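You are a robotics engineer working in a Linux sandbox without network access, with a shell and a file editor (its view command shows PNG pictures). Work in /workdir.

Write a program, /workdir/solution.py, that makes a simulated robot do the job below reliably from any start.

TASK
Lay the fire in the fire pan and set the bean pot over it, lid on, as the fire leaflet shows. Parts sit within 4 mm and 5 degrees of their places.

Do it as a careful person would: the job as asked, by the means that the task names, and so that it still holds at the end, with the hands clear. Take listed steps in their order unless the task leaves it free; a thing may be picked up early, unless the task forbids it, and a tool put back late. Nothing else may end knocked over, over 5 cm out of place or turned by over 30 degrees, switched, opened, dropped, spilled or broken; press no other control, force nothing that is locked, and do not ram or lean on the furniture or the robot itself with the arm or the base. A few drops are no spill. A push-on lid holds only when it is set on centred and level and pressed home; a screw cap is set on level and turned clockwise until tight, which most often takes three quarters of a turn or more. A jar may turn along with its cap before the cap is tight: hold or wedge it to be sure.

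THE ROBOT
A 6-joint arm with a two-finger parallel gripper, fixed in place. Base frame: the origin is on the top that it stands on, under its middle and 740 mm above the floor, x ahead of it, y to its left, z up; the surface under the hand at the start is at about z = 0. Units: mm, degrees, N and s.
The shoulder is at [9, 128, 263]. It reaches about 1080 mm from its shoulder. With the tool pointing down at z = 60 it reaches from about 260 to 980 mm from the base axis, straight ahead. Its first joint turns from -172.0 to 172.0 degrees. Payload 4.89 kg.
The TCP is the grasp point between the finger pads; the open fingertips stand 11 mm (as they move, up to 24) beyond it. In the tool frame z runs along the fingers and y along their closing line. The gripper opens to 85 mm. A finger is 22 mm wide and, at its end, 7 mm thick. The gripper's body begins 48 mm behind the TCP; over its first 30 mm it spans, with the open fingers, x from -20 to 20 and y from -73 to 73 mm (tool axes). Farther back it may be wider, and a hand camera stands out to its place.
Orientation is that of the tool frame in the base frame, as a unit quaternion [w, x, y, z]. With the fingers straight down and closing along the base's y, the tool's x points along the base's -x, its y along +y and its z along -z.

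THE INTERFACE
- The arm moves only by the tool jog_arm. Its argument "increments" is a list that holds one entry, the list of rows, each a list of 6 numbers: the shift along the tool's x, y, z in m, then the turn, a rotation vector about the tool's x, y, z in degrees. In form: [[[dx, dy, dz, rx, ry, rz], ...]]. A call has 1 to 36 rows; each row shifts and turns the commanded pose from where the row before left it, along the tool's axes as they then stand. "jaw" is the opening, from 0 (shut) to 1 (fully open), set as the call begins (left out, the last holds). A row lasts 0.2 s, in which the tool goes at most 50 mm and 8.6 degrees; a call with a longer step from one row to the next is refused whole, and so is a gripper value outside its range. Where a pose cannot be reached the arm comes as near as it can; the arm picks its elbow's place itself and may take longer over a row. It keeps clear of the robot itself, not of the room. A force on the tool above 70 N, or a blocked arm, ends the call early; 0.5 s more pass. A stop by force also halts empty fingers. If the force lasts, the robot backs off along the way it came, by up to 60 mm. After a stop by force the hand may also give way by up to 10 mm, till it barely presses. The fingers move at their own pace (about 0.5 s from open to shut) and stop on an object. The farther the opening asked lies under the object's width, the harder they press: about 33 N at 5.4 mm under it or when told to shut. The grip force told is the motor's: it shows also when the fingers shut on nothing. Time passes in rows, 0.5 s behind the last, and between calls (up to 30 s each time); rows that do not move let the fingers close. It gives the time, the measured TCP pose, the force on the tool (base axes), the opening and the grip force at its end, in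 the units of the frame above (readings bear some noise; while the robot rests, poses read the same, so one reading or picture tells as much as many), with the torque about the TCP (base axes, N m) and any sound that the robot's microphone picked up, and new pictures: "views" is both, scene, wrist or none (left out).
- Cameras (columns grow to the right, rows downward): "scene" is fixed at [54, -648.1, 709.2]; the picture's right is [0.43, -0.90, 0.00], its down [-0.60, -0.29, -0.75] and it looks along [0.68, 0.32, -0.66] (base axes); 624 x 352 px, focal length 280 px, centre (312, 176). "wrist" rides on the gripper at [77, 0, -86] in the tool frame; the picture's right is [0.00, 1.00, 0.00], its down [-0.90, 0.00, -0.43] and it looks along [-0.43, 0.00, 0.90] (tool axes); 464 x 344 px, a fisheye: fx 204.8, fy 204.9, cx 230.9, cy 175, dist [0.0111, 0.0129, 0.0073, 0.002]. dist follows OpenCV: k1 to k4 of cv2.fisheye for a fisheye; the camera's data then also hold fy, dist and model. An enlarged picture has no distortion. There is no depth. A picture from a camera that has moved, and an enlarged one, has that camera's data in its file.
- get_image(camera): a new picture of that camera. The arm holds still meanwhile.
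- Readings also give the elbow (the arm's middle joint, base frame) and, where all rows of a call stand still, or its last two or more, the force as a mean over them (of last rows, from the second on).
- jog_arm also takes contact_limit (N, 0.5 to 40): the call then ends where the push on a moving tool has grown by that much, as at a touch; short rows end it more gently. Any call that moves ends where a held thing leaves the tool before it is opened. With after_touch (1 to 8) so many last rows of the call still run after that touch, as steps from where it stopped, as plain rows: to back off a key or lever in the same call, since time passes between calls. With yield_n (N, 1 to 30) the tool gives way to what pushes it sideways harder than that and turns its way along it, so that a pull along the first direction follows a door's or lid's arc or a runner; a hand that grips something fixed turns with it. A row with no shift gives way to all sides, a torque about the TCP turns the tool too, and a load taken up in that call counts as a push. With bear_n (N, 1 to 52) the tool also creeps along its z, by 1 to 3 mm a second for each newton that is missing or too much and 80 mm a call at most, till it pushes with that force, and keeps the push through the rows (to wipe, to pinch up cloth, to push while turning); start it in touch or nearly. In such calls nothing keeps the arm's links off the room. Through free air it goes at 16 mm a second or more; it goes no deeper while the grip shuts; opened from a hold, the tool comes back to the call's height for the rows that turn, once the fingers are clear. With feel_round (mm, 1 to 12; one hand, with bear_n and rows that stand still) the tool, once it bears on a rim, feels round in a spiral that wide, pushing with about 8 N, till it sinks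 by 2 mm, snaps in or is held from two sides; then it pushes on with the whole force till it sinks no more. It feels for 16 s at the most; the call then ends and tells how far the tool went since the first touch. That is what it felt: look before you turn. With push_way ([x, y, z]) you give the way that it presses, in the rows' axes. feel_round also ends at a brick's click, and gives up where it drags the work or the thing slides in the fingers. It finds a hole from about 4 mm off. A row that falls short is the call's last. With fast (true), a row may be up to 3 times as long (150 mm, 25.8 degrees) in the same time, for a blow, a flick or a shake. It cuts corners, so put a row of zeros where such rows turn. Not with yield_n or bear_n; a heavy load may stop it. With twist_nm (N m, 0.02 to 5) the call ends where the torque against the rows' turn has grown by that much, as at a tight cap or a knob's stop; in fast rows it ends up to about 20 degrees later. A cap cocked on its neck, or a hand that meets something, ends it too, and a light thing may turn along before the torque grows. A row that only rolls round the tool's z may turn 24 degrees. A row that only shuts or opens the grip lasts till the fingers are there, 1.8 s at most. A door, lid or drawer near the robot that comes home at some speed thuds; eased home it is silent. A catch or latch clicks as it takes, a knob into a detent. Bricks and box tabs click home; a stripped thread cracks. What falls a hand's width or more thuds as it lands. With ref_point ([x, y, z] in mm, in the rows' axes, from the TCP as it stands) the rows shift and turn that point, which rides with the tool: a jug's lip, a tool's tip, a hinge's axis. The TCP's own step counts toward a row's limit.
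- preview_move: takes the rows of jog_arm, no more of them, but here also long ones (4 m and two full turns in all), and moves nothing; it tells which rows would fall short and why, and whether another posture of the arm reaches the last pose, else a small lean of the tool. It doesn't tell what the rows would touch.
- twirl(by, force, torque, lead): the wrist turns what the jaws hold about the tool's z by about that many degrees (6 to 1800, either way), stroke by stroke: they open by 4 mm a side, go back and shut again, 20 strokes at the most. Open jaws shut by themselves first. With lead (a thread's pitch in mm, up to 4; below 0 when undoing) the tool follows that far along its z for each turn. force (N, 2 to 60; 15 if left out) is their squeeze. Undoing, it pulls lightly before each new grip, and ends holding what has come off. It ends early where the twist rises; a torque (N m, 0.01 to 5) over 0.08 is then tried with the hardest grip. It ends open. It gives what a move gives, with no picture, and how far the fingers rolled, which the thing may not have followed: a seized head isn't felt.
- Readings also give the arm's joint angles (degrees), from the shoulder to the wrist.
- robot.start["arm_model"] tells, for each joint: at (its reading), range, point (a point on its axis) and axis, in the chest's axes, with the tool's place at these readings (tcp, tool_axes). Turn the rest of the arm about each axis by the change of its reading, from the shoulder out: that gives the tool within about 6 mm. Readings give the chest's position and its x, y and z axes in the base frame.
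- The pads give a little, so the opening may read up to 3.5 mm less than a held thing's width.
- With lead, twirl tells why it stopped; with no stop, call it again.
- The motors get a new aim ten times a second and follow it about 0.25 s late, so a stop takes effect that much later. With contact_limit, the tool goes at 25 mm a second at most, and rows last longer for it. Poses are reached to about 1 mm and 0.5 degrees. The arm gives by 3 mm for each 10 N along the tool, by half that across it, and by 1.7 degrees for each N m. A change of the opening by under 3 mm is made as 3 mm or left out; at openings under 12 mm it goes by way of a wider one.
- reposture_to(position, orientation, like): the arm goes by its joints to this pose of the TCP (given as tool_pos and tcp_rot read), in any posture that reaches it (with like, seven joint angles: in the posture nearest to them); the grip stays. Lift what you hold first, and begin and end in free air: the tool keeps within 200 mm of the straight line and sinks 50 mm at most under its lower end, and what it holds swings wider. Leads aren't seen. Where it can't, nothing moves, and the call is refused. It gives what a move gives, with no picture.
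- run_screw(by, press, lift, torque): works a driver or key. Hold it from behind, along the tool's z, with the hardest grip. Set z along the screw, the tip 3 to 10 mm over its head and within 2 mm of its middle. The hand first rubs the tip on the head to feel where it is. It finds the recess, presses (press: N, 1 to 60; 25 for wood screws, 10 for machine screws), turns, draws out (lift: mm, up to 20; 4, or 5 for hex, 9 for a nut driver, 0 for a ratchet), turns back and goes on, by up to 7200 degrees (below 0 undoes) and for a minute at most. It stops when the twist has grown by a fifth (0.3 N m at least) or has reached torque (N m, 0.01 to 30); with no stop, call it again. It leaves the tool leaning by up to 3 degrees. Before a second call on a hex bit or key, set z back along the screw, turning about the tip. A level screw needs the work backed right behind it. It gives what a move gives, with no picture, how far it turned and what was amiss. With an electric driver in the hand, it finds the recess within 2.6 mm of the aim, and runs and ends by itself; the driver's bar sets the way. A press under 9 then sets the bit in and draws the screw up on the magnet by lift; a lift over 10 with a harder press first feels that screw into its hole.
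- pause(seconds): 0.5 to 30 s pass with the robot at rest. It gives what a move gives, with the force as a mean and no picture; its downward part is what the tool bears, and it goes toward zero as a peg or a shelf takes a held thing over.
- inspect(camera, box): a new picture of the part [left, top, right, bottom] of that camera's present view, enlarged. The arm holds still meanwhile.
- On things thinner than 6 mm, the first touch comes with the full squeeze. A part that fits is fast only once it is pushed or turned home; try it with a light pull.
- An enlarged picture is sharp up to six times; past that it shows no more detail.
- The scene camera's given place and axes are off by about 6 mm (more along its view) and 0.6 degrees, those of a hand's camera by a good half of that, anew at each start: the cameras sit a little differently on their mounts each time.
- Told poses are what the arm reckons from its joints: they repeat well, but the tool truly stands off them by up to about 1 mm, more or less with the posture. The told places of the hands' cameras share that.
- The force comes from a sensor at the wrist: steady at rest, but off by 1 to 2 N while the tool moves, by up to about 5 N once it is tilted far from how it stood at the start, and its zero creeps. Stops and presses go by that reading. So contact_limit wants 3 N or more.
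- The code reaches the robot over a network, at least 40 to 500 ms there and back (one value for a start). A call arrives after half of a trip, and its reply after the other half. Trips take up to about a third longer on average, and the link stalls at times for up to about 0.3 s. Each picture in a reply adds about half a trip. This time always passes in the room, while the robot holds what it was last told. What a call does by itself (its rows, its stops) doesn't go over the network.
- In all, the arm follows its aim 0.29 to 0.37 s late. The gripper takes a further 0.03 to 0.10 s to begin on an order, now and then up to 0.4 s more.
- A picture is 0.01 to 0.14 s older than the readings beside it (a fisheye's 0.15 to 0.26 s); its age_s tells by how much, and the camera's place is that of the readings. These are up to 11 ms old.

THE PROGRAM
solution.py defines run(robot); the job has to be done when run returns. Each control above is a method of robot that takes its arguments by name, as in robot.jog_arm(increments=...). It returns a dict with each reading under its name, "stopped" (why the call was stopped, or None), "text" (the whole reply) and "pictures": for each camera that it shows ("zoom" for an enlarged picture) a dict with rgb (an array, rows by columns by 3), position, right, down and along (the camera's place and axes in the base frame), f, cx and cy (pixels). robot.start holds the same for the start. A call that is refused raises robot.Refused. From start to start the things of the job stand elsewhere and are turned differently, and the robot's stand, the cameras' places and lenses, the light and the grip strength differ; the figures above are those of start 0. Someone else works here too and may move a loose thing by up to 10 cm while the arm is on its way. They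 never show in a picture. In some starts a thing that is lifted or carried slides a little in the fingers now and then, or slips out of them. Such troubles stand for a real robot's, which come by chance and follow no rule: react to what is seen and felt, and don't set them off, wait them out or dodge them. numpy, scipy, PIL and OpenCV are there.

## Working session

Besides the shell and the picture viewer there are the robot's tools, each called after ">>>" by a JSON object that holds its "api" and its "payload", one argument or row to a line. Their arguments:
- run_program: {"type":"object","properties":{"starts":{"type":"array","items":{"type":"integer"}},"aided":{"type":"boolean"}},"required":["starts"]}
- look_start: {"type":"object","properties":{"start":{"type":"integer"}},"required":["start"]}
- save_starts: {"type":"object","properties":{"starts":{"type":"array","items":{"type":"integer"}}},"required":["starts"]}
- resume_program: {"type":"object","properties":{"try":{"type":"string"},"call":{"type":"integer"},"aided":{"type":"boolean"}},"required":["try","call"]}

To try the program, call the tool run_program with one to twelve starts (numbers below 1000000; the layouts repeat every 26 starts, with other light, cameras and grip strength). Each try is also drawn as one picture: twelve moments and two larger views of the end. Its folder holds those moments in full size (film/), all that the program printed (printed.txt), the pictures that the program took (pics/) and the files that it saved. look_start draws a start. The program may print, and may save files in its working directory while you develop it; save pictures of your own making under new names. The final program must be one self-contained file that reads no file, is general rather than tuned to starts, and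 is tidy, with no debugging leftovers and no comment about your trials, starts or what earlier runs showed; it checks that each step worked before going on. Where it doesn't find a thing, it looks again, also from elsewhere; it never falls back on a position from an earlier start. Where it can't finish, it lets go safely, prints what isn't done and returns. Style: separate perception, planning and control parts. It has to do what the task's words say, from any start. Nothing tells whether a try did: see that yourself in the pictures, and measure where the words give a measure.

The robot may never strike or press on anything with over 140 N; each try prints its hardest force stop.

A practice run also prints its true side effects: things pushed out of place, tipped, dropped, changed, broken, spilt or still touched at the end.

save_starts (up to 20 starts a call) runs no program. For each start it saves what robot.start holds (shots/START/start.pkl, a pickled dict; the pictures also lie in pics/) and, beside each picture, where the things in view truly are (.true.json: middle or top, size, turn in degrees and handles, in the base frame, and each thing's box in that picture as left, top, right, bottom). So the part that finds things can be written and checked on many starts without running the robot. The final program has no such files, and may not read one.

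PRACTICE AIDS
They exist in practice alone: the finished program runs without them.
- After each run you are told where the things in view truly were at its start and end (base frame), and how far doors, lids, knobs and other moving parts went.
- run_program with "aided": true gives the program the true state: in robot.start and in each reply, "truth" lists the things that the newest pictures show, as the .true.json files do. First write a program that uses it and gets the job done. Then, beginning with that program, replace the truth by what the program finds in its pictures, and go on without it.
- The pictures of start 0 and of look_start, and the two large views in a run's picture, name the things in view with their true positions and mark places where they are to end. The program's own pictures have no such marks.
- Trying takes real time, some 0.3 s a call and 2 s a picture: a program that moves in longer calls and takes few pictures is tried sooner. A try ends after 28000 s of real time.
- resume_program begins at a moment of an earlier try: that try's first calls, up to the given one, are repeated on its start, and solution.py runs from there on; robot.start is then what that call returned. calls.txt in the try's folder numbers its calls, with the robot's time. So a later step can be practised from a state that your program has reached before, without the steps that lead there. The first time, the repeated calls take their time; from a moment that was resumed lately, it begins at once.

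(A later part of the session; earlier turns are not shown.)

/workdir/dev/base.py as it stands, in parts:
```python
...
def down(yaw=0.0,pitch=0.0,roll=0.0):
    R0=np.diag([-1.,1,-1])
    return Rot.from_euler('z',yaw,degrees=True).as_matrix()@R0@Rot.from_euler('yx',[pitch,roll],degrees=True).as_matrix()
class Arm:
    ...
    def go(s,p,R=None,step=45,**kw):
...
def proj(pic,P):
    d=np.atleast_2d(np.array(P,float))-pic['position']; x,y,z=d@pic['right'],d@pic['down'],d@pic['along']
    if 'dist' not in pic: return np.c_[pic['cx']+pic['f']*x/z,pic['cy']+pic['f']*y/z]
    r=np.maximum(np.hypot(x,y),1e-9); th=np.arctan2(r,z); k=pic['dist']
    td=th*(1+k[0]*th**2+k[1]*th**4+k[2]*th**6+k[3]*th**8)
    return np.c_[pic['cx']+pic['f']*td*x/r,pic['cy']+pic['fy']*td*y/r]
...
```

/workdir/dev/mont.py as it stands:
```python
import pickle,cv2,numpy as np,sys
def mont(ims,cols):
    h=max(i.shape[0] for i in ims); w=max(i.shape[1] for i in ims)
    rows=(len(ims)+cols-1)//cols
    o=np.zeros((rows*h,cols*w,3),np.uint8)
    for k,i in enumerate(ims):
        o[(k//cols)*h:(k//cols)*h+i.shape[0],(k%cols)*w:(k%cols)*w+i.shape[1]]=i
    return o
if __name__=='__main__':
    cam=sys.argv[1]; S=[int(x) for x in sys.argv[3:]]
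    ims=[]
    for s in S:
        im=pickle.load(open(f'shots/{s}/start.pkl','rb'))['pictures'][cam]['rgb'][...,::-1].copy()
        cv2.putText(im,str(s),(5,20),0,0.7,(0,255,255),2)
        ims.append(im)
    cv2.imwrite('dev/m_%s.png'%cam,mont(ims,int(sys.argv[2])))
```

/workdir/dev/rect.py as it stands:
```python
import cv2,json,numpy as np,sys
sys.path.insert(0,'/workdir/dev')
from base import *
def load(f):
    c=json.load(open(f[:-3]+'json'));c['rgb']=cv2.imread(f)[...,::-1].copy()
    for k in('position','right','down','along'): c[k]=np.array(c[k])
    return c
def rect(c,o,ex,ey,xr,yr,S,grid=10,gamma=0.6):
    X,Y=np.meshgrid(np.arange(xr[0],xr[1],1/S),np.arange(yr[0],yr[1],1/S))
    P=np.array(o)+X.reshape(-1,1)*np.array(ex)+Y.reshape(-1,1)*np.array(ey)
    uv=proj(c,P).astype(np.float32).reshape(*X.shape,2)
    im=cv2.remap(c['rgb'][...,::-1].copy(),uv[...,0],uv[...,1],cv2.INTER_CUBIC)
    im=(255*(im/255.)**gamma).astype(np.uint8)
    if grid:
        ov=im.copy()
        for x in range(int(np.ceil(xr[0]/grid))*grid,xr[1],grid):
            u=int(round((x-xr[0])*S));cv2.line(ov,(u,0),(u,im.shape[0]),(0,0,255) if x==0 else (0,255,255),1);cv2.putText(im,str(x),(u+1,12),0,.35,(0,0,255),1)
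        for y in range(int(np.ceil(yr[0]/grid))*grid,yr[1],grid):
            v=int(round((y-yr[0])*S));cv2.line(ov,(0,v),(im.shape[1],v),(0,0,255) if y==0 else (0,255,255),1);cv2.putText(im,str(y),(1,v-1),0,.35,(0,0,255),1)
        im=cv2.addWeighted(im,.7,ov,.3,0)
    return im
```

View /workdir/dev/a.png

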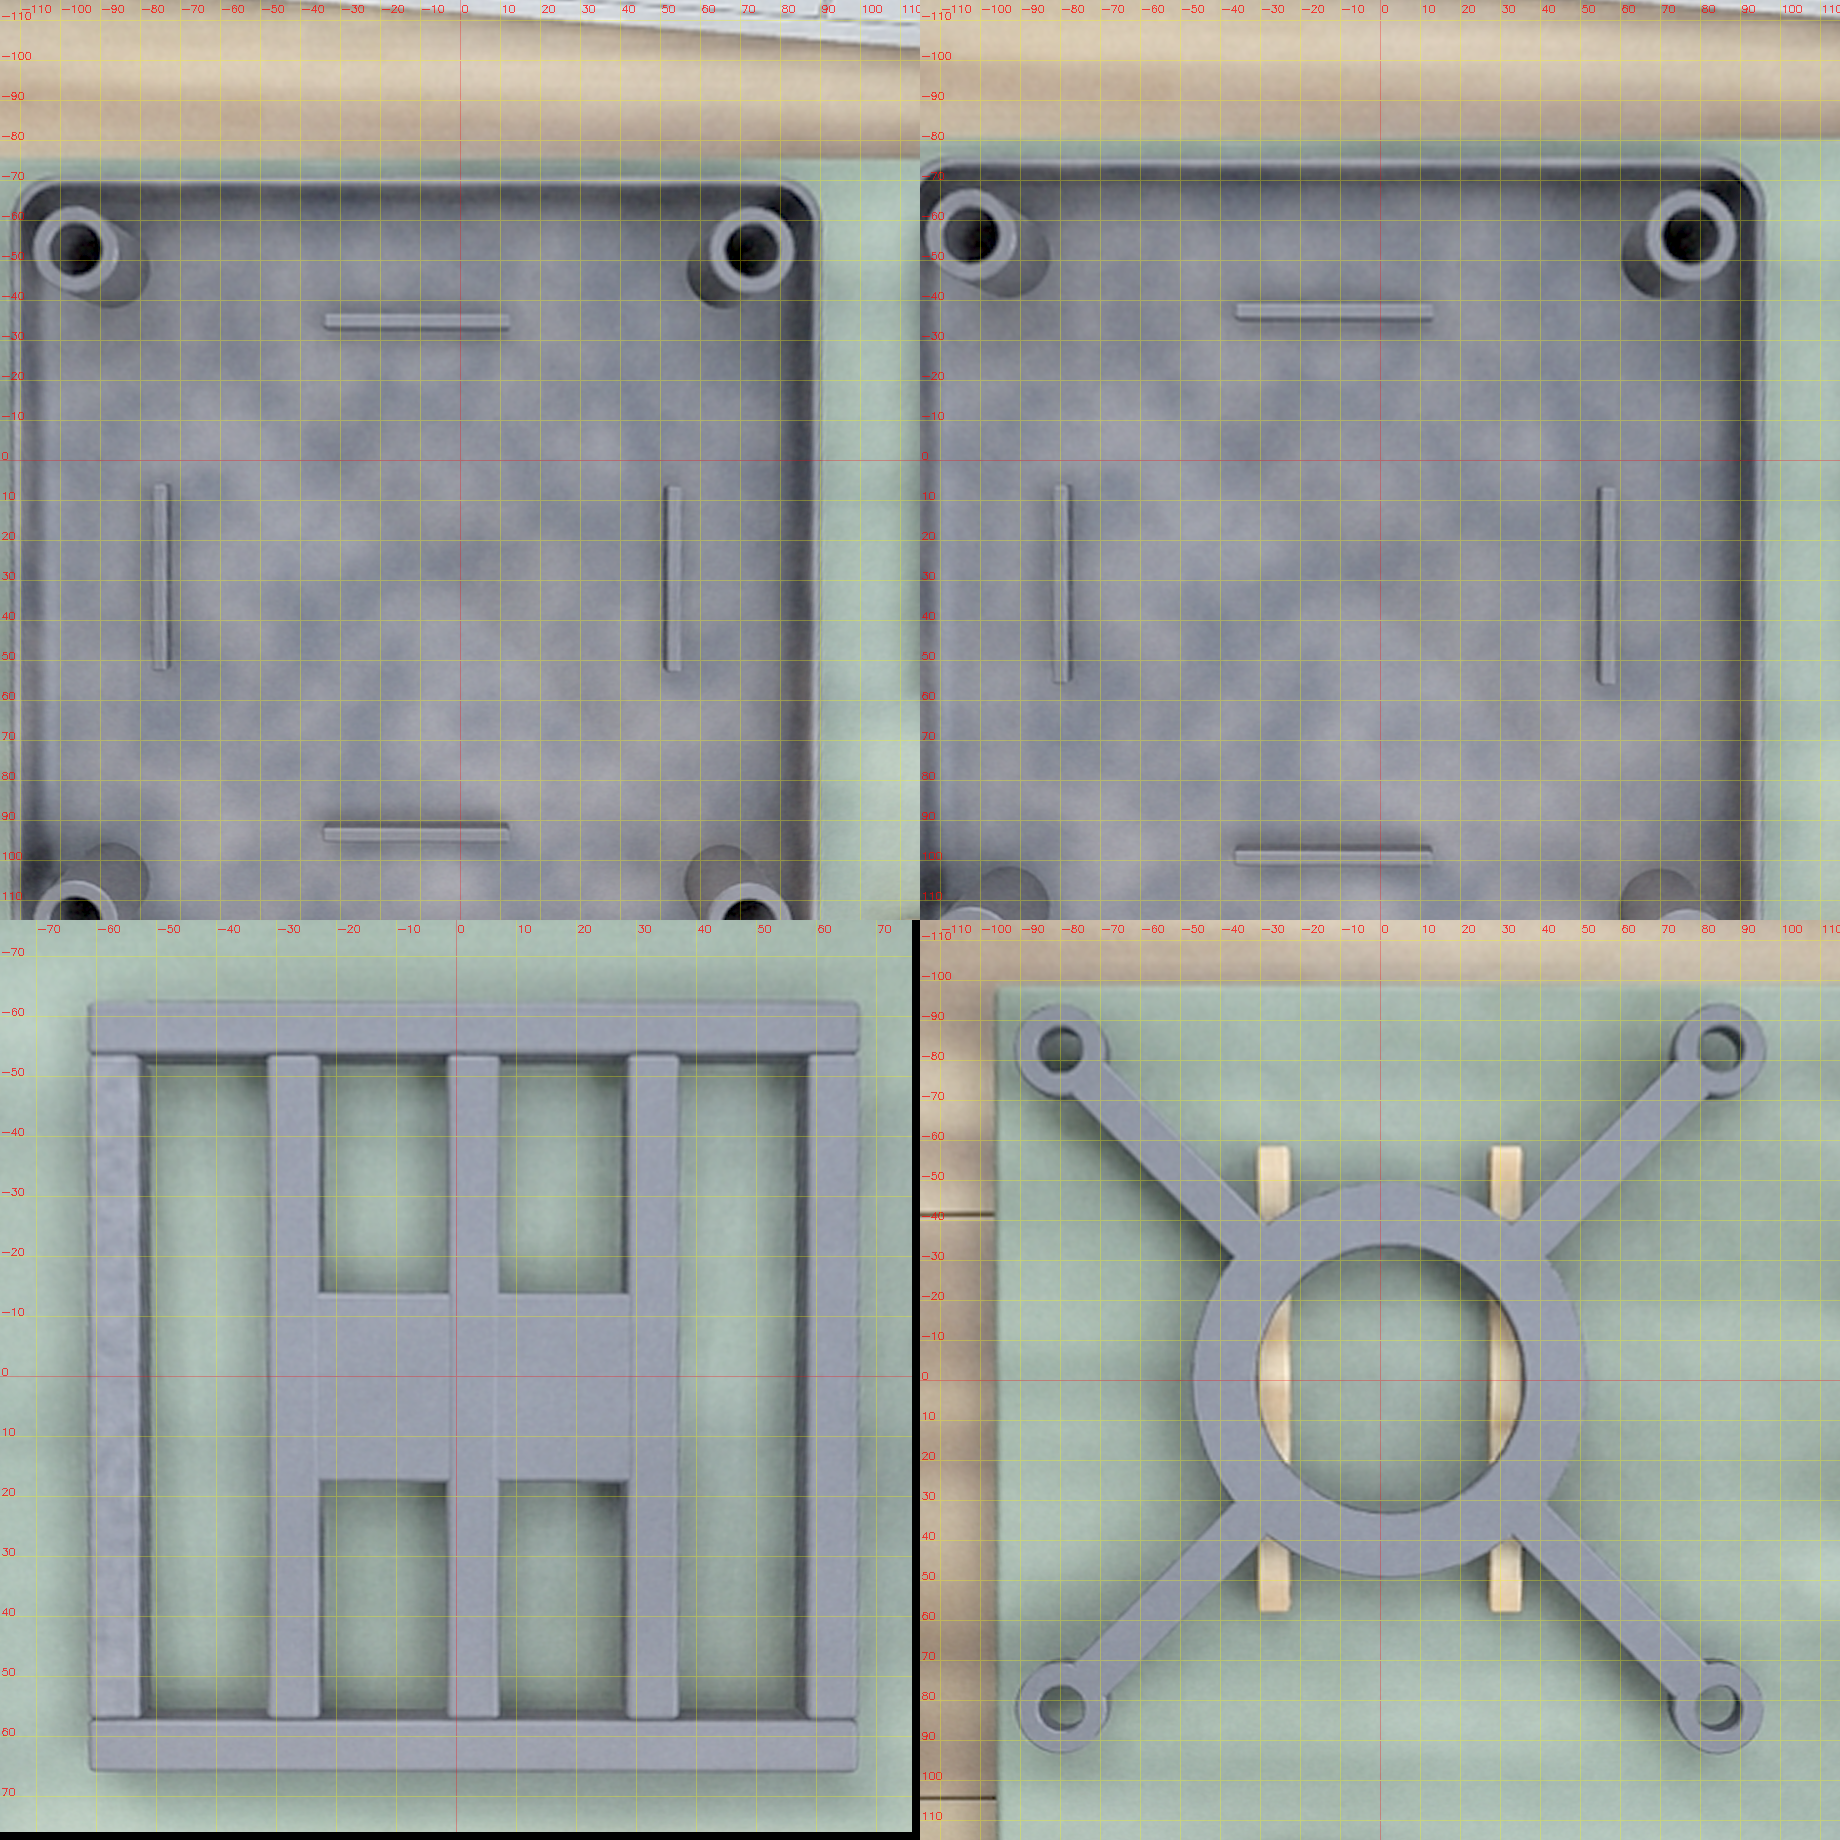

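View /workdir/dev/b.png

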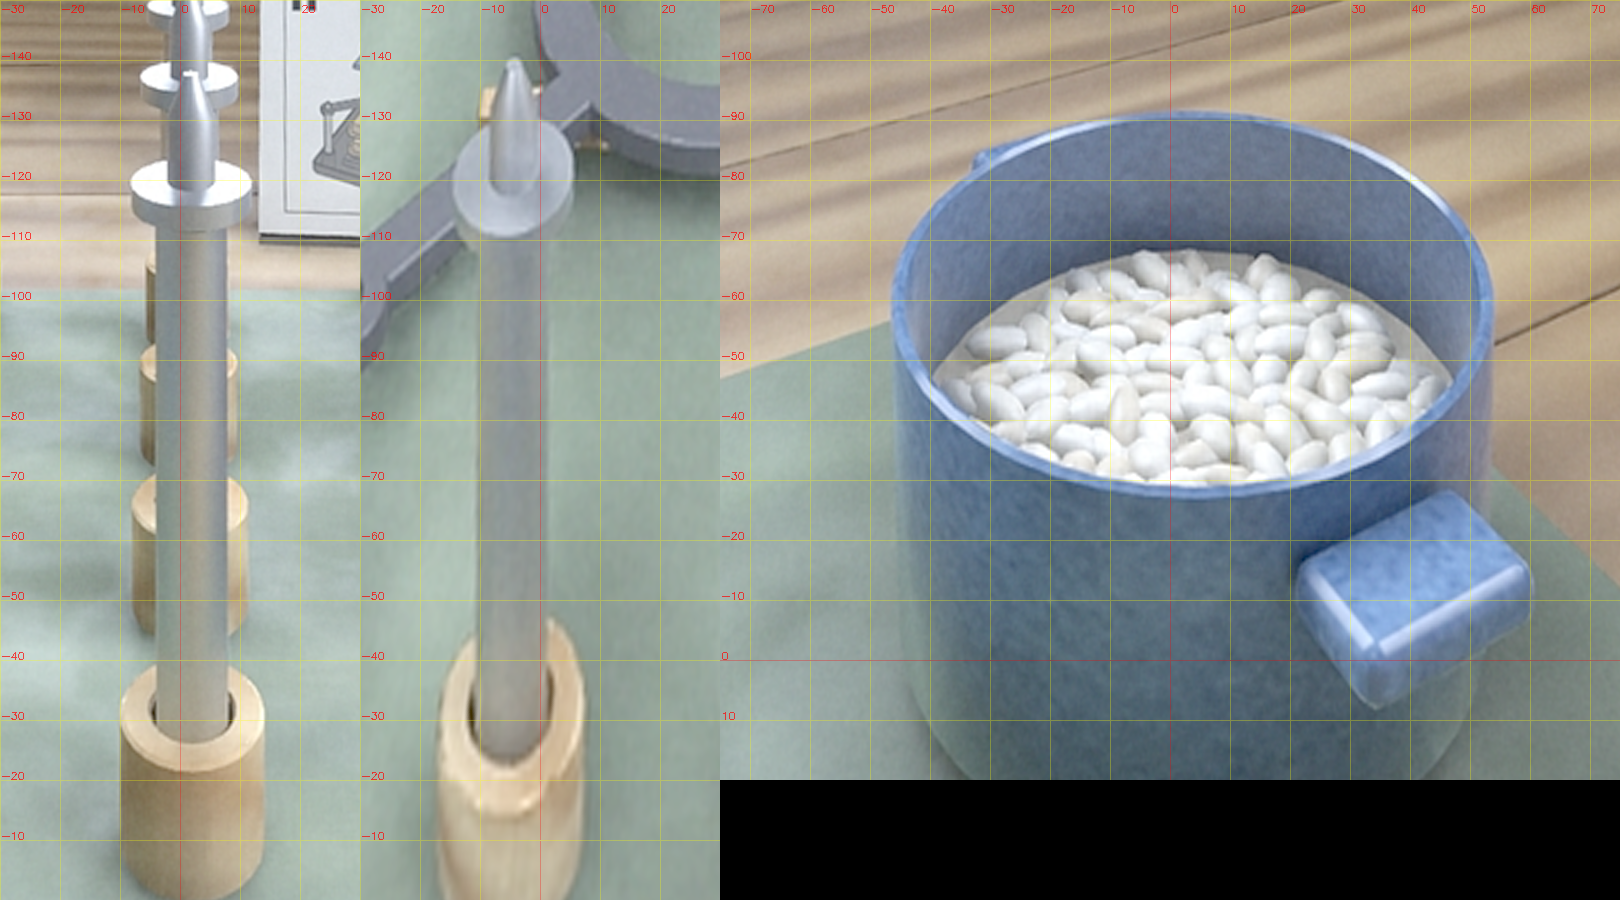

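```bash
cd /workdir; mkdir -p src; cat > src/10_geometry.py <<'E'
"""Lay the fire in the fire pan and set the bean pot over it, as the fire leaflet shows.

The file has five parts: geometry, models, perception, planning and control.
Lengths are in mm, angles in degrees, and poses are 4 x 4 matrices in the base frame.
"""
import itertools
from dataclasses import dataclass, field
from functools import lru_cache

import cv2
import numpy as np
from scipy import ndimage
from scipy.spatial.transform import Rotation

# ======================================================================================
# Geometry
# ======================================================================================

X, Y, Z = np.eye(3)


def unit(v):
    return v / max(np.linalg.norm(v), 1e-12)


def wrap(angle, period=360.0):
    return (angle + period / 2) % period - period / 2


def shift(x=0.0, y=0.0, z=0.0):
    pose = np.eye(4)
    pose[:3, 3] = x, y, z
    return pose


def turn(vector):
    """The pose that turns about `vector` by its length."""
    pose = np.eye(4)
    pose[:3, :3] = cv2.Rodrigues(np.radians(np.asarray(vector, float)))[0]
    return pose


def nudge(step):
    """The pose of a step given as a shift and a rotation vector."""
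    return shift(*step[:3]) @ turn(step[3:])


def inverse(pose):
    result = np.eye(4)
    result[:3, :3] = pose[:3, :3].T
    result[:3, 3] = -pose[:3, :3].T @ pose[:3, 3]
    return result


def apply(pose, points):
    return np.asarray(points, float) @ pose[:3, :3].T + pose[:3, 3]


def rotation_vector(pose):
    return Rotation.from_matrix(pose[:3, :3]).as_rotvec(degrees=True)


def yaw_of(pose):
    return np.degrees(np.arctan2(pose[1, 0] - pose[0, 1], pose[0, 0] + pose[1, 1]))


def tilt_of(pose):
    return np.degrees(np.arccos(np.clip(pose[2, 2], -1, 1)))


def level(x, y, z, yaw=0.0):
    return shift(x, y, z) @ turn(Z * yaw)


def gap(a, b):
    """How far two poses lie apart, in mm and in degrees."""
    return np.linalg.norm(a[:3, 3] - b[:3, 3]), np.linalg.norm(rotation_vector(inverse(a) @ b))


def _slab(start, direction, half):
    """Where rays enter and leave the slab from -half to half."""
    direction = np.where(abs(direction) < 1e-9, 1e-9, direction)
    a, b = (-half - start) / direction, (half - start) / direction
    return np.minimum(a, b), np.maximum(a, b)


def _samples(a, b, spacing):
    """Points evenly spread from a to b, each with the line's direction."""
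    a, b = np.asarray(a, float), np.asarray(b, float)
    count = max(1, round(np.linalg.norm(b - a) / spacing))
    points = a + np.outer((np.arange(count) + 0.5) / count, b - a)
    return np.hstack([points, np.tile(unit(b - a), (count, 1))])


class Box:
    """A block of the given size about the middle of `pose`."""

    def __init__(self, pose, size, bevel=0.0, seen=True):
        self.pose, self.back = pose, inverse(pose)
        self.half, self.bevel, self.seen = np.asarray(size, float) / 2, bevel, seen

    def distance(self, points):
        excess = abs(apply(self.back, points)) - self.half
        return np.linalg.norm(np.maximum(excess, 0), axis=1) + np.minimum(excess.max(axis=1), 0)

    def hides(self, eye, points, slack):
        start = apply(self.back, eye)
        enter, leave = _slab(start, apply(self.back, points) - start, self.half - self.bevel - slack)
        return np.maximum(enter.max(axis=1), 0) < np.minimum(leave.min(axis=1), 1)

    def edges(self, spacing):
        half, lines = self.half - self.bevel, []
        for axis, a, b in itertools.product(range(3), (-1, 1), (-1, 1)):
            middle, reach = np.roll([0, a, b], axis) * half, np.eye(3)[axis] * (half[axis] - 0.7)
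            lines.append(_samples(*apply(self.pose, [middle - reach, middle + reach]), spacing))
        return np.vstack(lines)

    def silhouette(self, eye, spacing):
        return np.empty((0, 6))

    def surface(self, spacing):
        axes = [np.linspace(-h, h, int(np.ceil(2 * h / spacing)) + 1) for h in self.half]
        grid = np.stack(np.meshgrid(*axes), axis=-1).reshape(-1, 3)
        return apply(self.pose, grid[(abs(grid) > self.half - 1e-6).any(axis=1)])


class Round:
    """An upright cylinder, tube (with `bore`, a radius) or cone (with `top`, a radius)."""

    def __init__(self, low, high, radius, bore=0.0, top=None, at=(0.0, 0.0), seen=True):
        self.middle, self.half = np.array([*at, (low + high) / 2]), (high - low) / 2
        self.radii, self.bore, self.seen = (radius, radius if top is None else top), bore, seen

    def distance(self, points):
        local = points - self.middle
        radial = np.hypot(local[:, 0], local[:, 1])
        wall = radial - np.interp(local[:, 2], [-self.half, self.half], self.radii)
        if self.bore:
            wall = np.maximum(wall, self.bore - radial)
        cap = abs(local[:, 2]) - self.half
        return np.hypot(np.maximum(wall, 0), np.maximum(cap, 0)) + np.minimum(np.maximum(wall, cap), 0)

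    def hides(self, eye, points, slack):
        start, direction = eye - self.middle, points - eye
        square = np.maximum((direction[:, :2] ** 2).sum(axis=1), 1e-9)
        nearest = -direction[:, :2] @ start[:2] / square

        def within(radius):
            reach = nearest ** 2 - (start[:2] @ start[:2] - radius ** 2) / square
            reach = np.where(reach > 0, np.sqrt(abs(reach)), -1.0)
            return nearest - reach, nearest + reach

        low, high = _slab(start[2], direction[:, 2], self.half - slack)
        enter, leave = within(min(self.radii) - slack)
        enter, leave = np.maximum(np.maximum(enter, low), 0), np.minimum(np.minimum(leave, high), 1)
        if not self.bore:
            return enter < leave
        free_from, free_to = within(self.bore + slack)
        return (enter < leave) & ((enter < free_from) | (leave > free_to))

    def _circle(self, radius, height, spacing):
        angle = np.linspace(0, 2 * np.pi, max(12, round(2 * np.pi * radius / spacing)), endpoint=False)
        cos, sin, zero = np.cos(angle), np.sin(angle), 0 * angle
        return np.c_[self.middle + np.c_[radius * cos, radius * sin, zero + height], -sin, cos, zero]

    def edges(self, spacing):
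        rims = list(zip(self.radii, (-self.half, self.half))) + [(self.bore, -self.half), (self.bore, self.half)]
        return np.vstack([self._circle(radius, height, spacing) for radius, height in rims if radius > 2])

    def silhouette(self, eye, spacing):
        toward = (eye - self.middle)[:2]
        cos = np.mean(self.radii) / max(np.linalg.norm(toward), 1e-9)
        if cos >= 1:
            return np.empty((0, 6))
        lines = []
        for angle in np.arctan2(toward[1], toward[0]) + np.array([-1, 1]) * np.arccos(cos):
            out = np.array([np.cos(angle), np.sin(angle), 0])
            lines.append(_samples(self.middle + out * self.radii[0] - Z * self.half,
                                  self.middle + out * self.radii[1] + Z * self.half, spacing))
        return np.vstack(lines)

    def surface(self, spacing):
        heights = np.linspace(-self.half, self.half, int(np.ceil(2 * self.half / spacing)) + 1)
        radii = np.interp(heights, [-self.half, self.half], self.radii)
        return np.vstack([self._circle(r, h, spacing)[:, :3] for r, h in zip(radii, heights)])


class Shape:
    """A rigid thing made of boxes and rounds, in its own frame."""

    def __init__(self, solids, spacing=4.0):
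        self.solids, self.spacing = solids, spacing
        self.points = np.vstack([solid.surface(5.0) for solid in solids])
        self.radius = np.linalg.norm(self.points, axis=1).max()
        self._edges = self._exposed(lambda solid: solid.edges(spacing))

    def _exposed(self, lines_of):
        """Samples of the solids' lines, less those where two solids join."""
        kept = [np.empty((0, 6))]
        for solid in (solid for solid in self.solids if solid.seen):
            lines = lines_of(solid)
            for other in (other for other in self.solids if other is not solid):
                lines = lines[other.distance(lines[:, :3]) > 0.45]
            kept.append(lines)
        return np.vstack(kept)

    def distance(self, points):
        return np.min([solid.distance(points) for solid in self.solids], axis=0)

    def hides(self, eye, points, slack):
        return np.any([solid.hides(eye, points, slack) for solid in self.solids], axis=0)

    def outline(self, eye):
        """Points on the edges that show from `eye`, each with its edge's direction."""
        lines = np.vstack([self._edges, self._exposed(lambda solid: solid.silhouette(eye, self.spacing))])
        return lines[~self.hides(eye, lines[:, :3], 0.12)]
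E
python3 - <<'E'
import sys,pickle; sys.path.insert(0,'dev')
from rect import *
from mont import mont
ims=[]
for s in range(26):
    d=pickle.load(open(f'shots/{s}/start.pkl','rb'))
    X,Y=np.meshgrid(np.arange(0,1200,5.),np.arange(500,-900,-5.))
    P=np.c_[X.ravel(),Y.ravel(),np.full(X.size,12.)]
    o=np.zeros((*X.shape,3),np.uint8)
    for k,c in enumerate(('scene','wrist')):
        p=d['pictures'][c]; uv=proj(p,P).astype(np.float32).reshape(*X.shape,2)
        im=cv2.remap(cv2.GaussianBlur(p['rgb'],(0,0),1),uv[...,0],uv[...,1],cv2.INTER_LINEAR).astype(float)+15
        l=np.log(im); g=l[...,1]-np.maximum(l[...,0],l[...,2])
        g2=l[...,1]-(0.6*l[...,0]+0.4*l[...,2])
        fr=((P-p['position'])@p['along']>0).reshape(X.shape)
        o[...,k+1]=np.clip(g2*1500,0,255)*fr
    ims.append(o)
cv2.imwrite('dev/a.png',mont(ims,7))
E
```

```text
(no output)
```

View /workdir/dev/a.png

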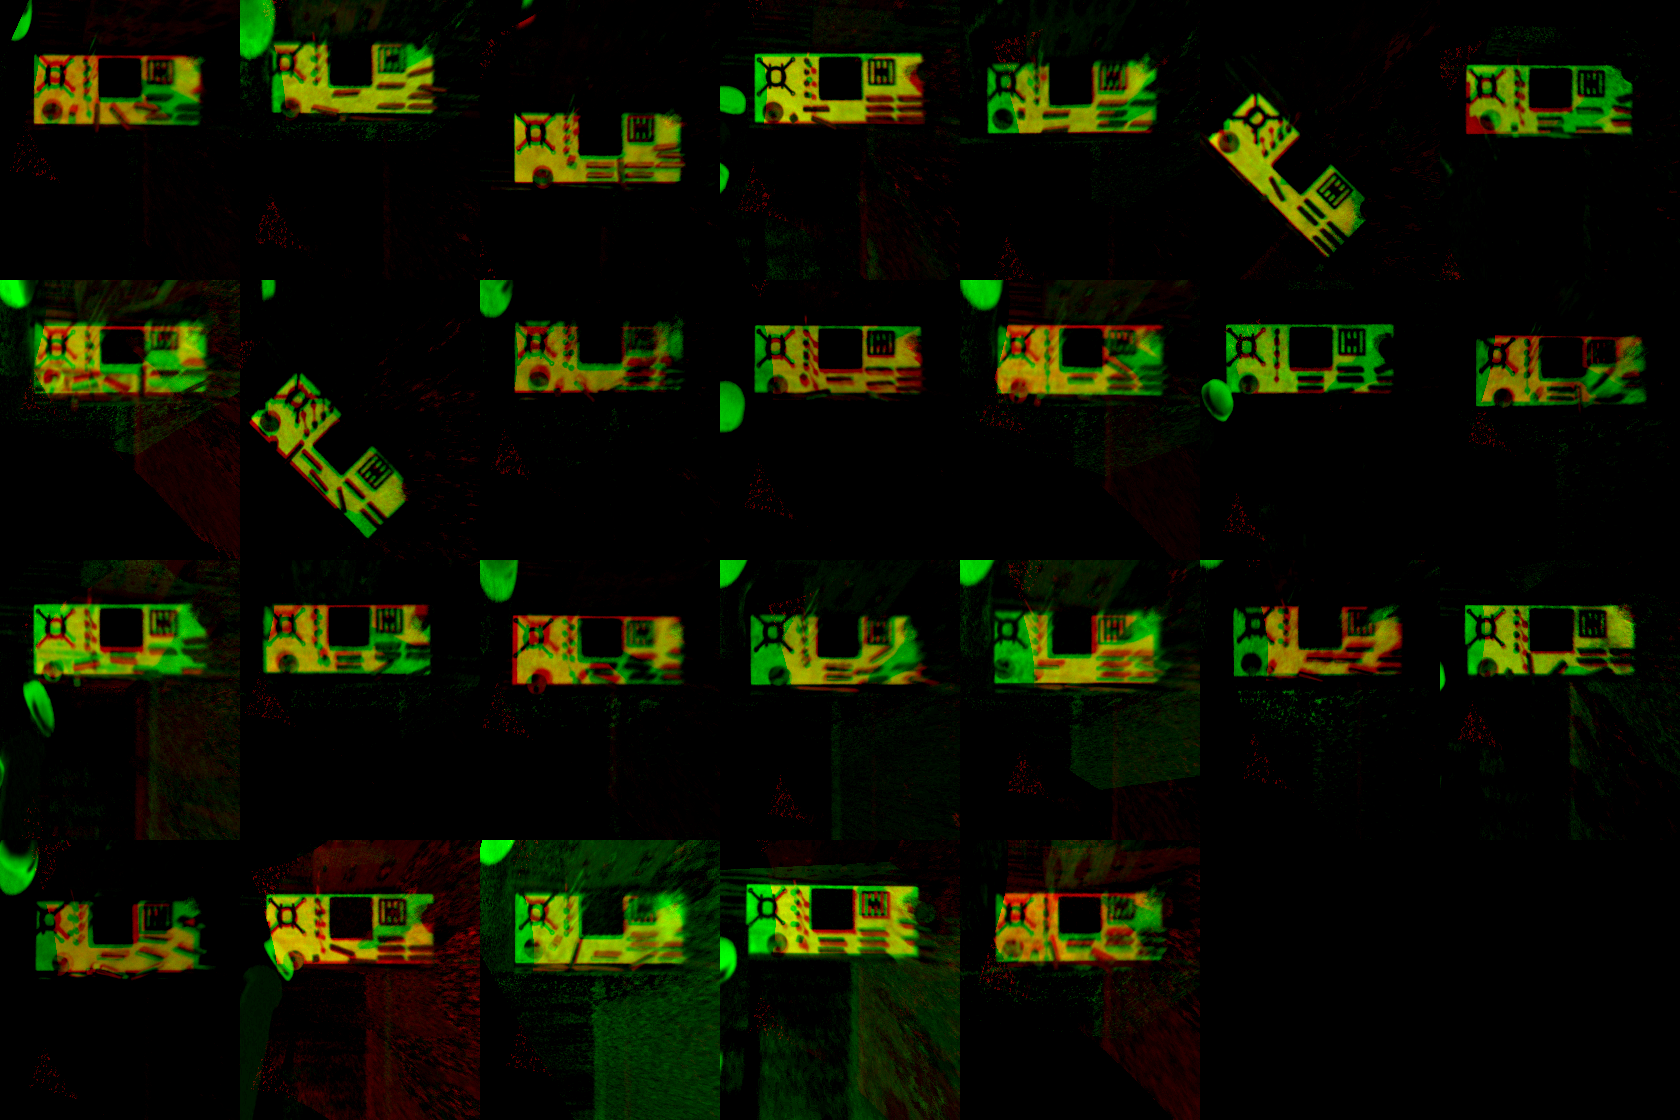

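```bash
cd /workdir; cat dev/base.py > solution.py; cat >> solution.py <<'E'
import re
def run(robot):
    a=Arm(robot)
    a.go([560,0,300],down(0))
    out=[]
    for az in (-75,-45,-15,15,45):
      e=np.array([np.cos(np.radians(az)),np.sin(np.radians(az)),0])
      for z in (40,130,250,400):
        for tilt,yaw in ((0,0),(0,90),(0,-90),(0,-170),(15,0),(25,0),(35,0),(45,0),(25,90),(25,-90)):
            T=Rot.from_rotvec(np.cross([0,0,1],e)*tilt,degrees=True).as_matrix()
            R=T@down(az+yaw)
            b=np.array([60,0,z])
            pre,_,_=a.rows([(b+e*480,T@down(az+yaw/2))],step=400,rs=60)
            s=Arm(robot); s.p,s.R=b+e*480,T@down(az+yaw/2)
            p2,_,_=s.rows([(b+e*350,R)],step=400,rs=60)
            rs=np.arange(341,90,-9)[:36-len(pre)-len(p2)]
            rows=pre+p2+[list(R.T@(-e*9)/1000)+[0,0,0] for _ in rs]
            t=robot.preview_move(increments=[[[float(x) for x in r] for r in rows]])['text']
            m=re.search(r'\(row (\d+): ([^;]*);',t)
            if m:
                k=int(m.group(1))-1-len(pre)-len(p2)
                out.append((az,z,tilt,yaw,int(rs[k]) if k>=0 else -1,m.group(2),b+e*(rs[max(k,0)]),R))
            else: out.append((az,z,tilt,yaw,0,'',b+e*rs[-1],R))
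    pickle.dump(out,open('reach.pkl','wb'))
E
```

```text
(no output)
```

>>> {"api": "run_program", "payload": {
  "starts": [4]
}}

```text
start 4: the program ran to its end; ended at 22 s after 201 calls; force stops 0; side effects: none; picture: runs/010_start4/film.png
truly, at the start (base frame, mm): fire grate middle [750.0, 93.0, 18.0], turned 0.0 degrees; fire starter middle [304.0, -85.0, 27.0], turned -6.0 degrees; kindling stick middle [474.0, -85.0, 21.0], turned -177.0 degrees; kindling stick middle [470.0, -160.0, 21.0], turned -174.0 degrees; kindling stick middle [740.0, -40.0, 21.0], turned 0.0 degrees; kindling stick middle [740.0, -89.0, 21.0], turned 0.0 degrees; kindling stick middle [740.0, -138.0, 21.0], turned 0.0 degrees; kindling stick middle [897.0, -40.0, 21.0], turned 0.0 degrees; kindling stick middle [956.0, 20.0, 21.0], turned -9.0 degrees; kindling stick middle [897.0, -138.0, 21.0], turned 0.0 degrees; steel leg middle [380.0, -17.0, 76.0], turned 0.0 degrees; steel leg middle [380.0, 38.0, 76.0], turned 0.0 degrees; steel leg middle [380.0, 93.0, 76.0], turned 0.0 degrees; steel leg middle [380.0, 148.0, 76.0], turned 0.0 degrees; pot ring middle [230.0, 73.0, 25.0], turned 0.0 degrees; blue bean pot middle [904.0, 155.0, 40.0], turned 156.0 degrees
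truly, at the end (base frame, mm): fire grate middle [750.0, 93.0, 18.0], turned 0.0 degrees; fire starter middle [304.0, -85.0, 27.0], turned -6.0 degrees; kindling stick middle [474.0, -85.0, 21.0], turned -177.0 degrees; kindling stick middle [470.0, -160.0, 21.0], turned -174.0 degrees; kindling stick middle [740.0, -40.0, 21.0], turned 0.0 degrees; kindling stick middle [740.0, -89.0, 21.0], turned 0.0 degrees; kindling stick middle [740.0, -138.0, 21.0], turned 0.0 degrees; kindling stick middle [897.0, -40.0, 21.0], turned 0.0 degrees; kindling stick middle [956.0, 20.0, 21.0], turned -9.0 degrees; kindling stick middle [897.0, -138.0, 21.0], turned 0.0 degrees; steel leg middle [380.0, -17.0, 76.0], turned 0.0 degrees; steel leg middle [380.0, 38.0, 76.0], turned 0.0 degrees; steel leg middle [380.0, 93.0, 76.0], turned 0.0 degrees; steel leg middle [380.0, 148.0, 76.0], turned 0.0 degrees; pot ring middle [230.0, 73.0, 25.0], turned 0.0 degrees; blue bean pot middle [904.0, 155.0, 40.0], turned 156.0 degrees
```

```bash
cd /workdir; python3 - <<'E'
import pickle,numpy as np,glob
o=pickle.load(open(glob.glob('runs/010*/**/reach.pkl',recursive=True)[0],'rb'))
def ik(p,R):
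    W=p-242.2*R[:,2]-[60,0,263]
    rr=np.hypot(*W[:2]); q1=np.arctan2(W[1],W[0])-np.arcsin(min(1,134/rr))
    L=np.array([-np.sin(q1),np.cos(q1),0]);E=np.array([np.cos(q1),np.sin(q1),0])
    D=np.cross(R[:,2],L);D/=np.linalg.norm(D)
    rad,h=W@E-100*D@E,W[2]-100*D[2];d=np.hypot(rad,h)
    el=np.arccos(np.clip((d*d-425**2-392**2)/(2*425*392),-1,1));sh=np.arctan2(rad,h)-np.arcsin(392*np.sin(el)/d)
    return np.degrees([q1,sh,el]),rad,h
import collections
print(collections.Counter(x[5] for x in o))
for z in (40,130,250,400):
  for ty in ((0,0),(0,90),(0,-90),(0,-170),(15,0),(25,0),(35,0),(45,0),(25,90),(25,-90)):
    s=''
    for x in o:
        if x[1]==z and x[2:4]==ty:
            q,rad,h=ik(x[6],x[7]); s+=' | %4d %s q%4d%4d%4d'%(x[4],x[5][:1]+x[5][6:7],*q)
    print(z,ty,s)
E
```

```text
Counter({"the arm would meet the robot's body": 148, '': 32, "the arm can't take that pose from this posture": 15, 'joint 6 at its end (1 is at the shoulder)': 5})
40 (0, 0)  |  278 tm q-103  15 160 |  278 tm q -73  15 160 |  278 tm q -43  15 160 |  278 tm q -13  15 160 |  278 tm q  16  15 160
40 (0, 90)  |  296 tm q-101  16 157 |  278 tm q -73  15 160 |  278 tm q -43  15 160 |  278 tm q -13  15 160 |  278 tm q  16  15 160
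40 (0, -90)  |  296 tm q-101  16 157 |  278 tm q -73  15 160 |  278 tm q -43  15 160 |  278 tm q -13  15 160 |  278 tm q  16  15 160
40 (0, -170)  |  278 tm q-103  15 160 |  278 tm q -73  15 160 |  278 tm q -43  15 160 |  278 tm q -13  15 160 |  278 tm q  16  15 160
40 (15, 0)  |  233 tm q-101  11 156 |  206 tm q -74   9 160 |  206 tm q -44   9 160 |  206 tm q -14   9 160 |  206 tm q  15   9 160
40 (25, 0)  |  224 tm q -99  13 150 |  188 tm q -72  10 156 |  170 tm q -44   9 159 |  170 tm q -14   9 159 |  170 tm q  15   9 159
40 (35, 0)  |  215 tm q -97  17 145 |  188 tm q -69  15 149 |  125 tm q -45  12 160 |  125 tm q -15  12 160 |  134 tm q  15  12 158
40 (45, 0)  |  206 tm q -95  22 140 |  179 tm q -67  21 144 |    0  q -44  17 158 |    0  q -14  17 158 |  125 tm q  18  18 153
40 (25, 90)  |  269 tm q -96  17 143 |  188 tm q -72  10 156 |  170 tm q -44   9 159 |  170 tm q -14   9 159 |  188 tm q  17  10 156
40 (25, -90)  |  269 tm q -96  17 143 |  188 tm q -72  10 156 |  170 tm q -44   9 159 |  170 tm q -14   9 159 |  188 tm q  17  10 156
130 (0, 0)  |  242 tm q-108 -24 159 |  242 tm q -78 -24 159 |  242 tm q -48 -24 159 |  242 tm q -18 -24 159 |  242 tm q  11 -24 159
130 (0, 90)  |  242 tm q-108 -24 159 |  242 tm q -78 -24 159 |  242 tm q -48 -24 159 |  242 tm q -18 -24 159 |  242 tm q  11 -24 159
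130 (0, -90)  |  242 tm q-108 -24 159 |  242 tm q -78 -24 159 |  242 tm q -48 -24 159 |  242 tm q -18 -24 159 |  242 tm q  11 -24 159
130 (0, -170)  |  242 tm q-108 -24 159 |  242 tm q -78 -24 159 |  242 tm q -48 -24 159 |  242 tm q -18 -24 159 |  242 tm q  11 -24 159
130 (15, 0)  |  161 tm q-111 -33 159 |  161 tm q -81 -33 159 |  161 tm q -51 -33 159 |  161 tm q -21 -33 159 |  161 tm q   8 -33 159
130 (25, 0)  |  125 tm q-111 -30 159 |  125 tm q -81 -30 159 |  125 tm q -51 -30 159 |  125 tm q -21 -30 159 |  125 tm q   8 -30 159
130 (35, 0)  |  107 tm q-108 -21 156 |  107 tm q -78 -21 156 |  107 tm q -48 -21 156 |  107 tm q -18 -21 156 |  107 tm q  11 -21 156
130 (45, 0)  |   98 tm q-104 -10 153 |  107 tm q -73  -8 152 |   98 tm q -44 -10 153 |  107 tm q -13  -8 152 |   98 tm q  15 -10 153
130 (25, 90)  |  188 tm q-102 -13 151 |  143 tm q -78 -24 156 |  143 tm q -48 -24 156 |  143 tm q -18 -24 156 |  143 tm q  11 -24 156
130 (25, -90)  |  188 tm q-102 -13 151 |  143 tm q -78 -24 156 |  143 tm q -48 -24 156 |  143 tm q -18 -24 156 |  143 tm q  11 -24 156
250 (0, 0)  |  179 tm q-123 -61 147 |  179 tm q -93 -61 147 |  179 tm q -63 -61 147 |  179 tm q -33 -61 147 |  179 tm q  -3 -61 147
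250 (0, 90)  |  179 tm q-123 -61 147 |  179 tm q -93 -61 147 |  179 tm q -63 -61 147 |  179 tm q -33 -61 147 |  179 tm q  -3 -61 147
250 (0, -90)  |  179 tm q-123 -61 147 |  179 tm q -93 -61 147 |  179 tm q -63 -61 147 |  179 tm q -33 -61 147 |  179 tm q  -3 -61 147
250 (0, -170)  |  188 tm q-120 -57 147 |  188 tm q -90 -57 147 |  188 tm q -60 -57 147 |  188 tm q -30 -57 147 |  188 tm q   0 -57 147
250 (15, 0)  |  152 tm q-113 -48 144 |  152 tm q -83 -48 144 |  152 tm q -53 -48 144 |  152 tm q -23 -48 144 |  152 tm q   6 -48 144
250 (25, 0)  |  143 tm q-108 -39 142 |  143 tm q -78 -39 142 |  143 tm q -48 -39 142 |  143 tm q -18 -39 142 |  143 tm q  11 -39 142
250 (35, 0)  |  125 tm q-105 -33 140 |  125 tm q -75 -33 140 |  125 tm q -45 -33 140 |  125 tm q -15 -33 140 |  125 tm q  14 -33 140
250 (45, 0)  |  116 tm q-102 -24 139 |  116 tm q -72 -24 139 |  116 tm q -42 -24 139 |  116 tm q -12 -24 139 |  116 tm q  17 -24 139
250 (25, 90)  |  134 tm q-109 -41 142 |  134 tm q -79 -41 142 |  134 tm q -49 -41 142 |  134 tm q -19 -41 142 |  134 tm q  10 -41 142
250 (25, -90)  |  134 tm q-109 -41 142 |  134 tm q -79 -41 142 |  134 tm q -49 -41 142 |  134 tm q -19 -41 142 |  134 tm q  10 -41 142
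400 (0, 0)  |  125 tm q-165 -71 122 |  125 tm q-135 -71 122 |  125 tm q-105 -71 122 |  125 tm q -75 -71 122 |  125 tm q -45 -71 122
400 (0, 90)  |  125 j6 q-165 -71 122 |  125 j6 q-135 -71 122 |  125 j6 q-105 -71 122 |  125 j6 q -75 -71 122 |  125 j6 q -45 -71 122
400 (0, -90)  |  125 tm q-165 -71 122 |  125 tm q-135 -71 122 |  125 tm q-105 -71 122 |  125 tm q -75 -71 122 |  125 tm q -45 -71 122
400 (0, -170)  |  125 tm q-165 -71 122 |  125 tm q-135 -71 122 |  125 tm q-105 -71 122 |  125 tm q -75 -71 122 |  125 tm q -45 -71 122
400 (15, 0)  |    0  q-131 -59 123 |    0  q-101 -59 123 |    0  q -71 -59 123 |    0  q -41 -59 123 |    0  q -11 -59 123
400 (25, 0)  |    0  q-116 -49 122 |    0  q -86 -49 122 |    0  q -56 -49 122 |    0  q -26 -49 122 |    0  q   3 -49 122
400 (35, 0)  |    0  q-109 -40 121 |    0  q -79 -40 121 |    0  q -49 -40 121 |    0  q -19 -40 121 |    0  q  10 -40 121
400 (45, 0)  |    0  q-104 -33 120 |    0  q -74 -33 120 |    0  q -44 -33 120 |    0  q -14 -33 120 |    0  q  15 -33 120
400 (25, 90)  |    0  q-116 -49 122 |    0  q -86 -49 122 |    0  q -56 -49 122 |    0  q -26 -49 122 |    0  q   3 -49 122
400 (25, -90)  |    0  q-116 -49 122 |    0  q -86 -49 122 |    0  q -56 -49 122 |    0  q -26 -49 122 |    0  q   3 -49 122
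```

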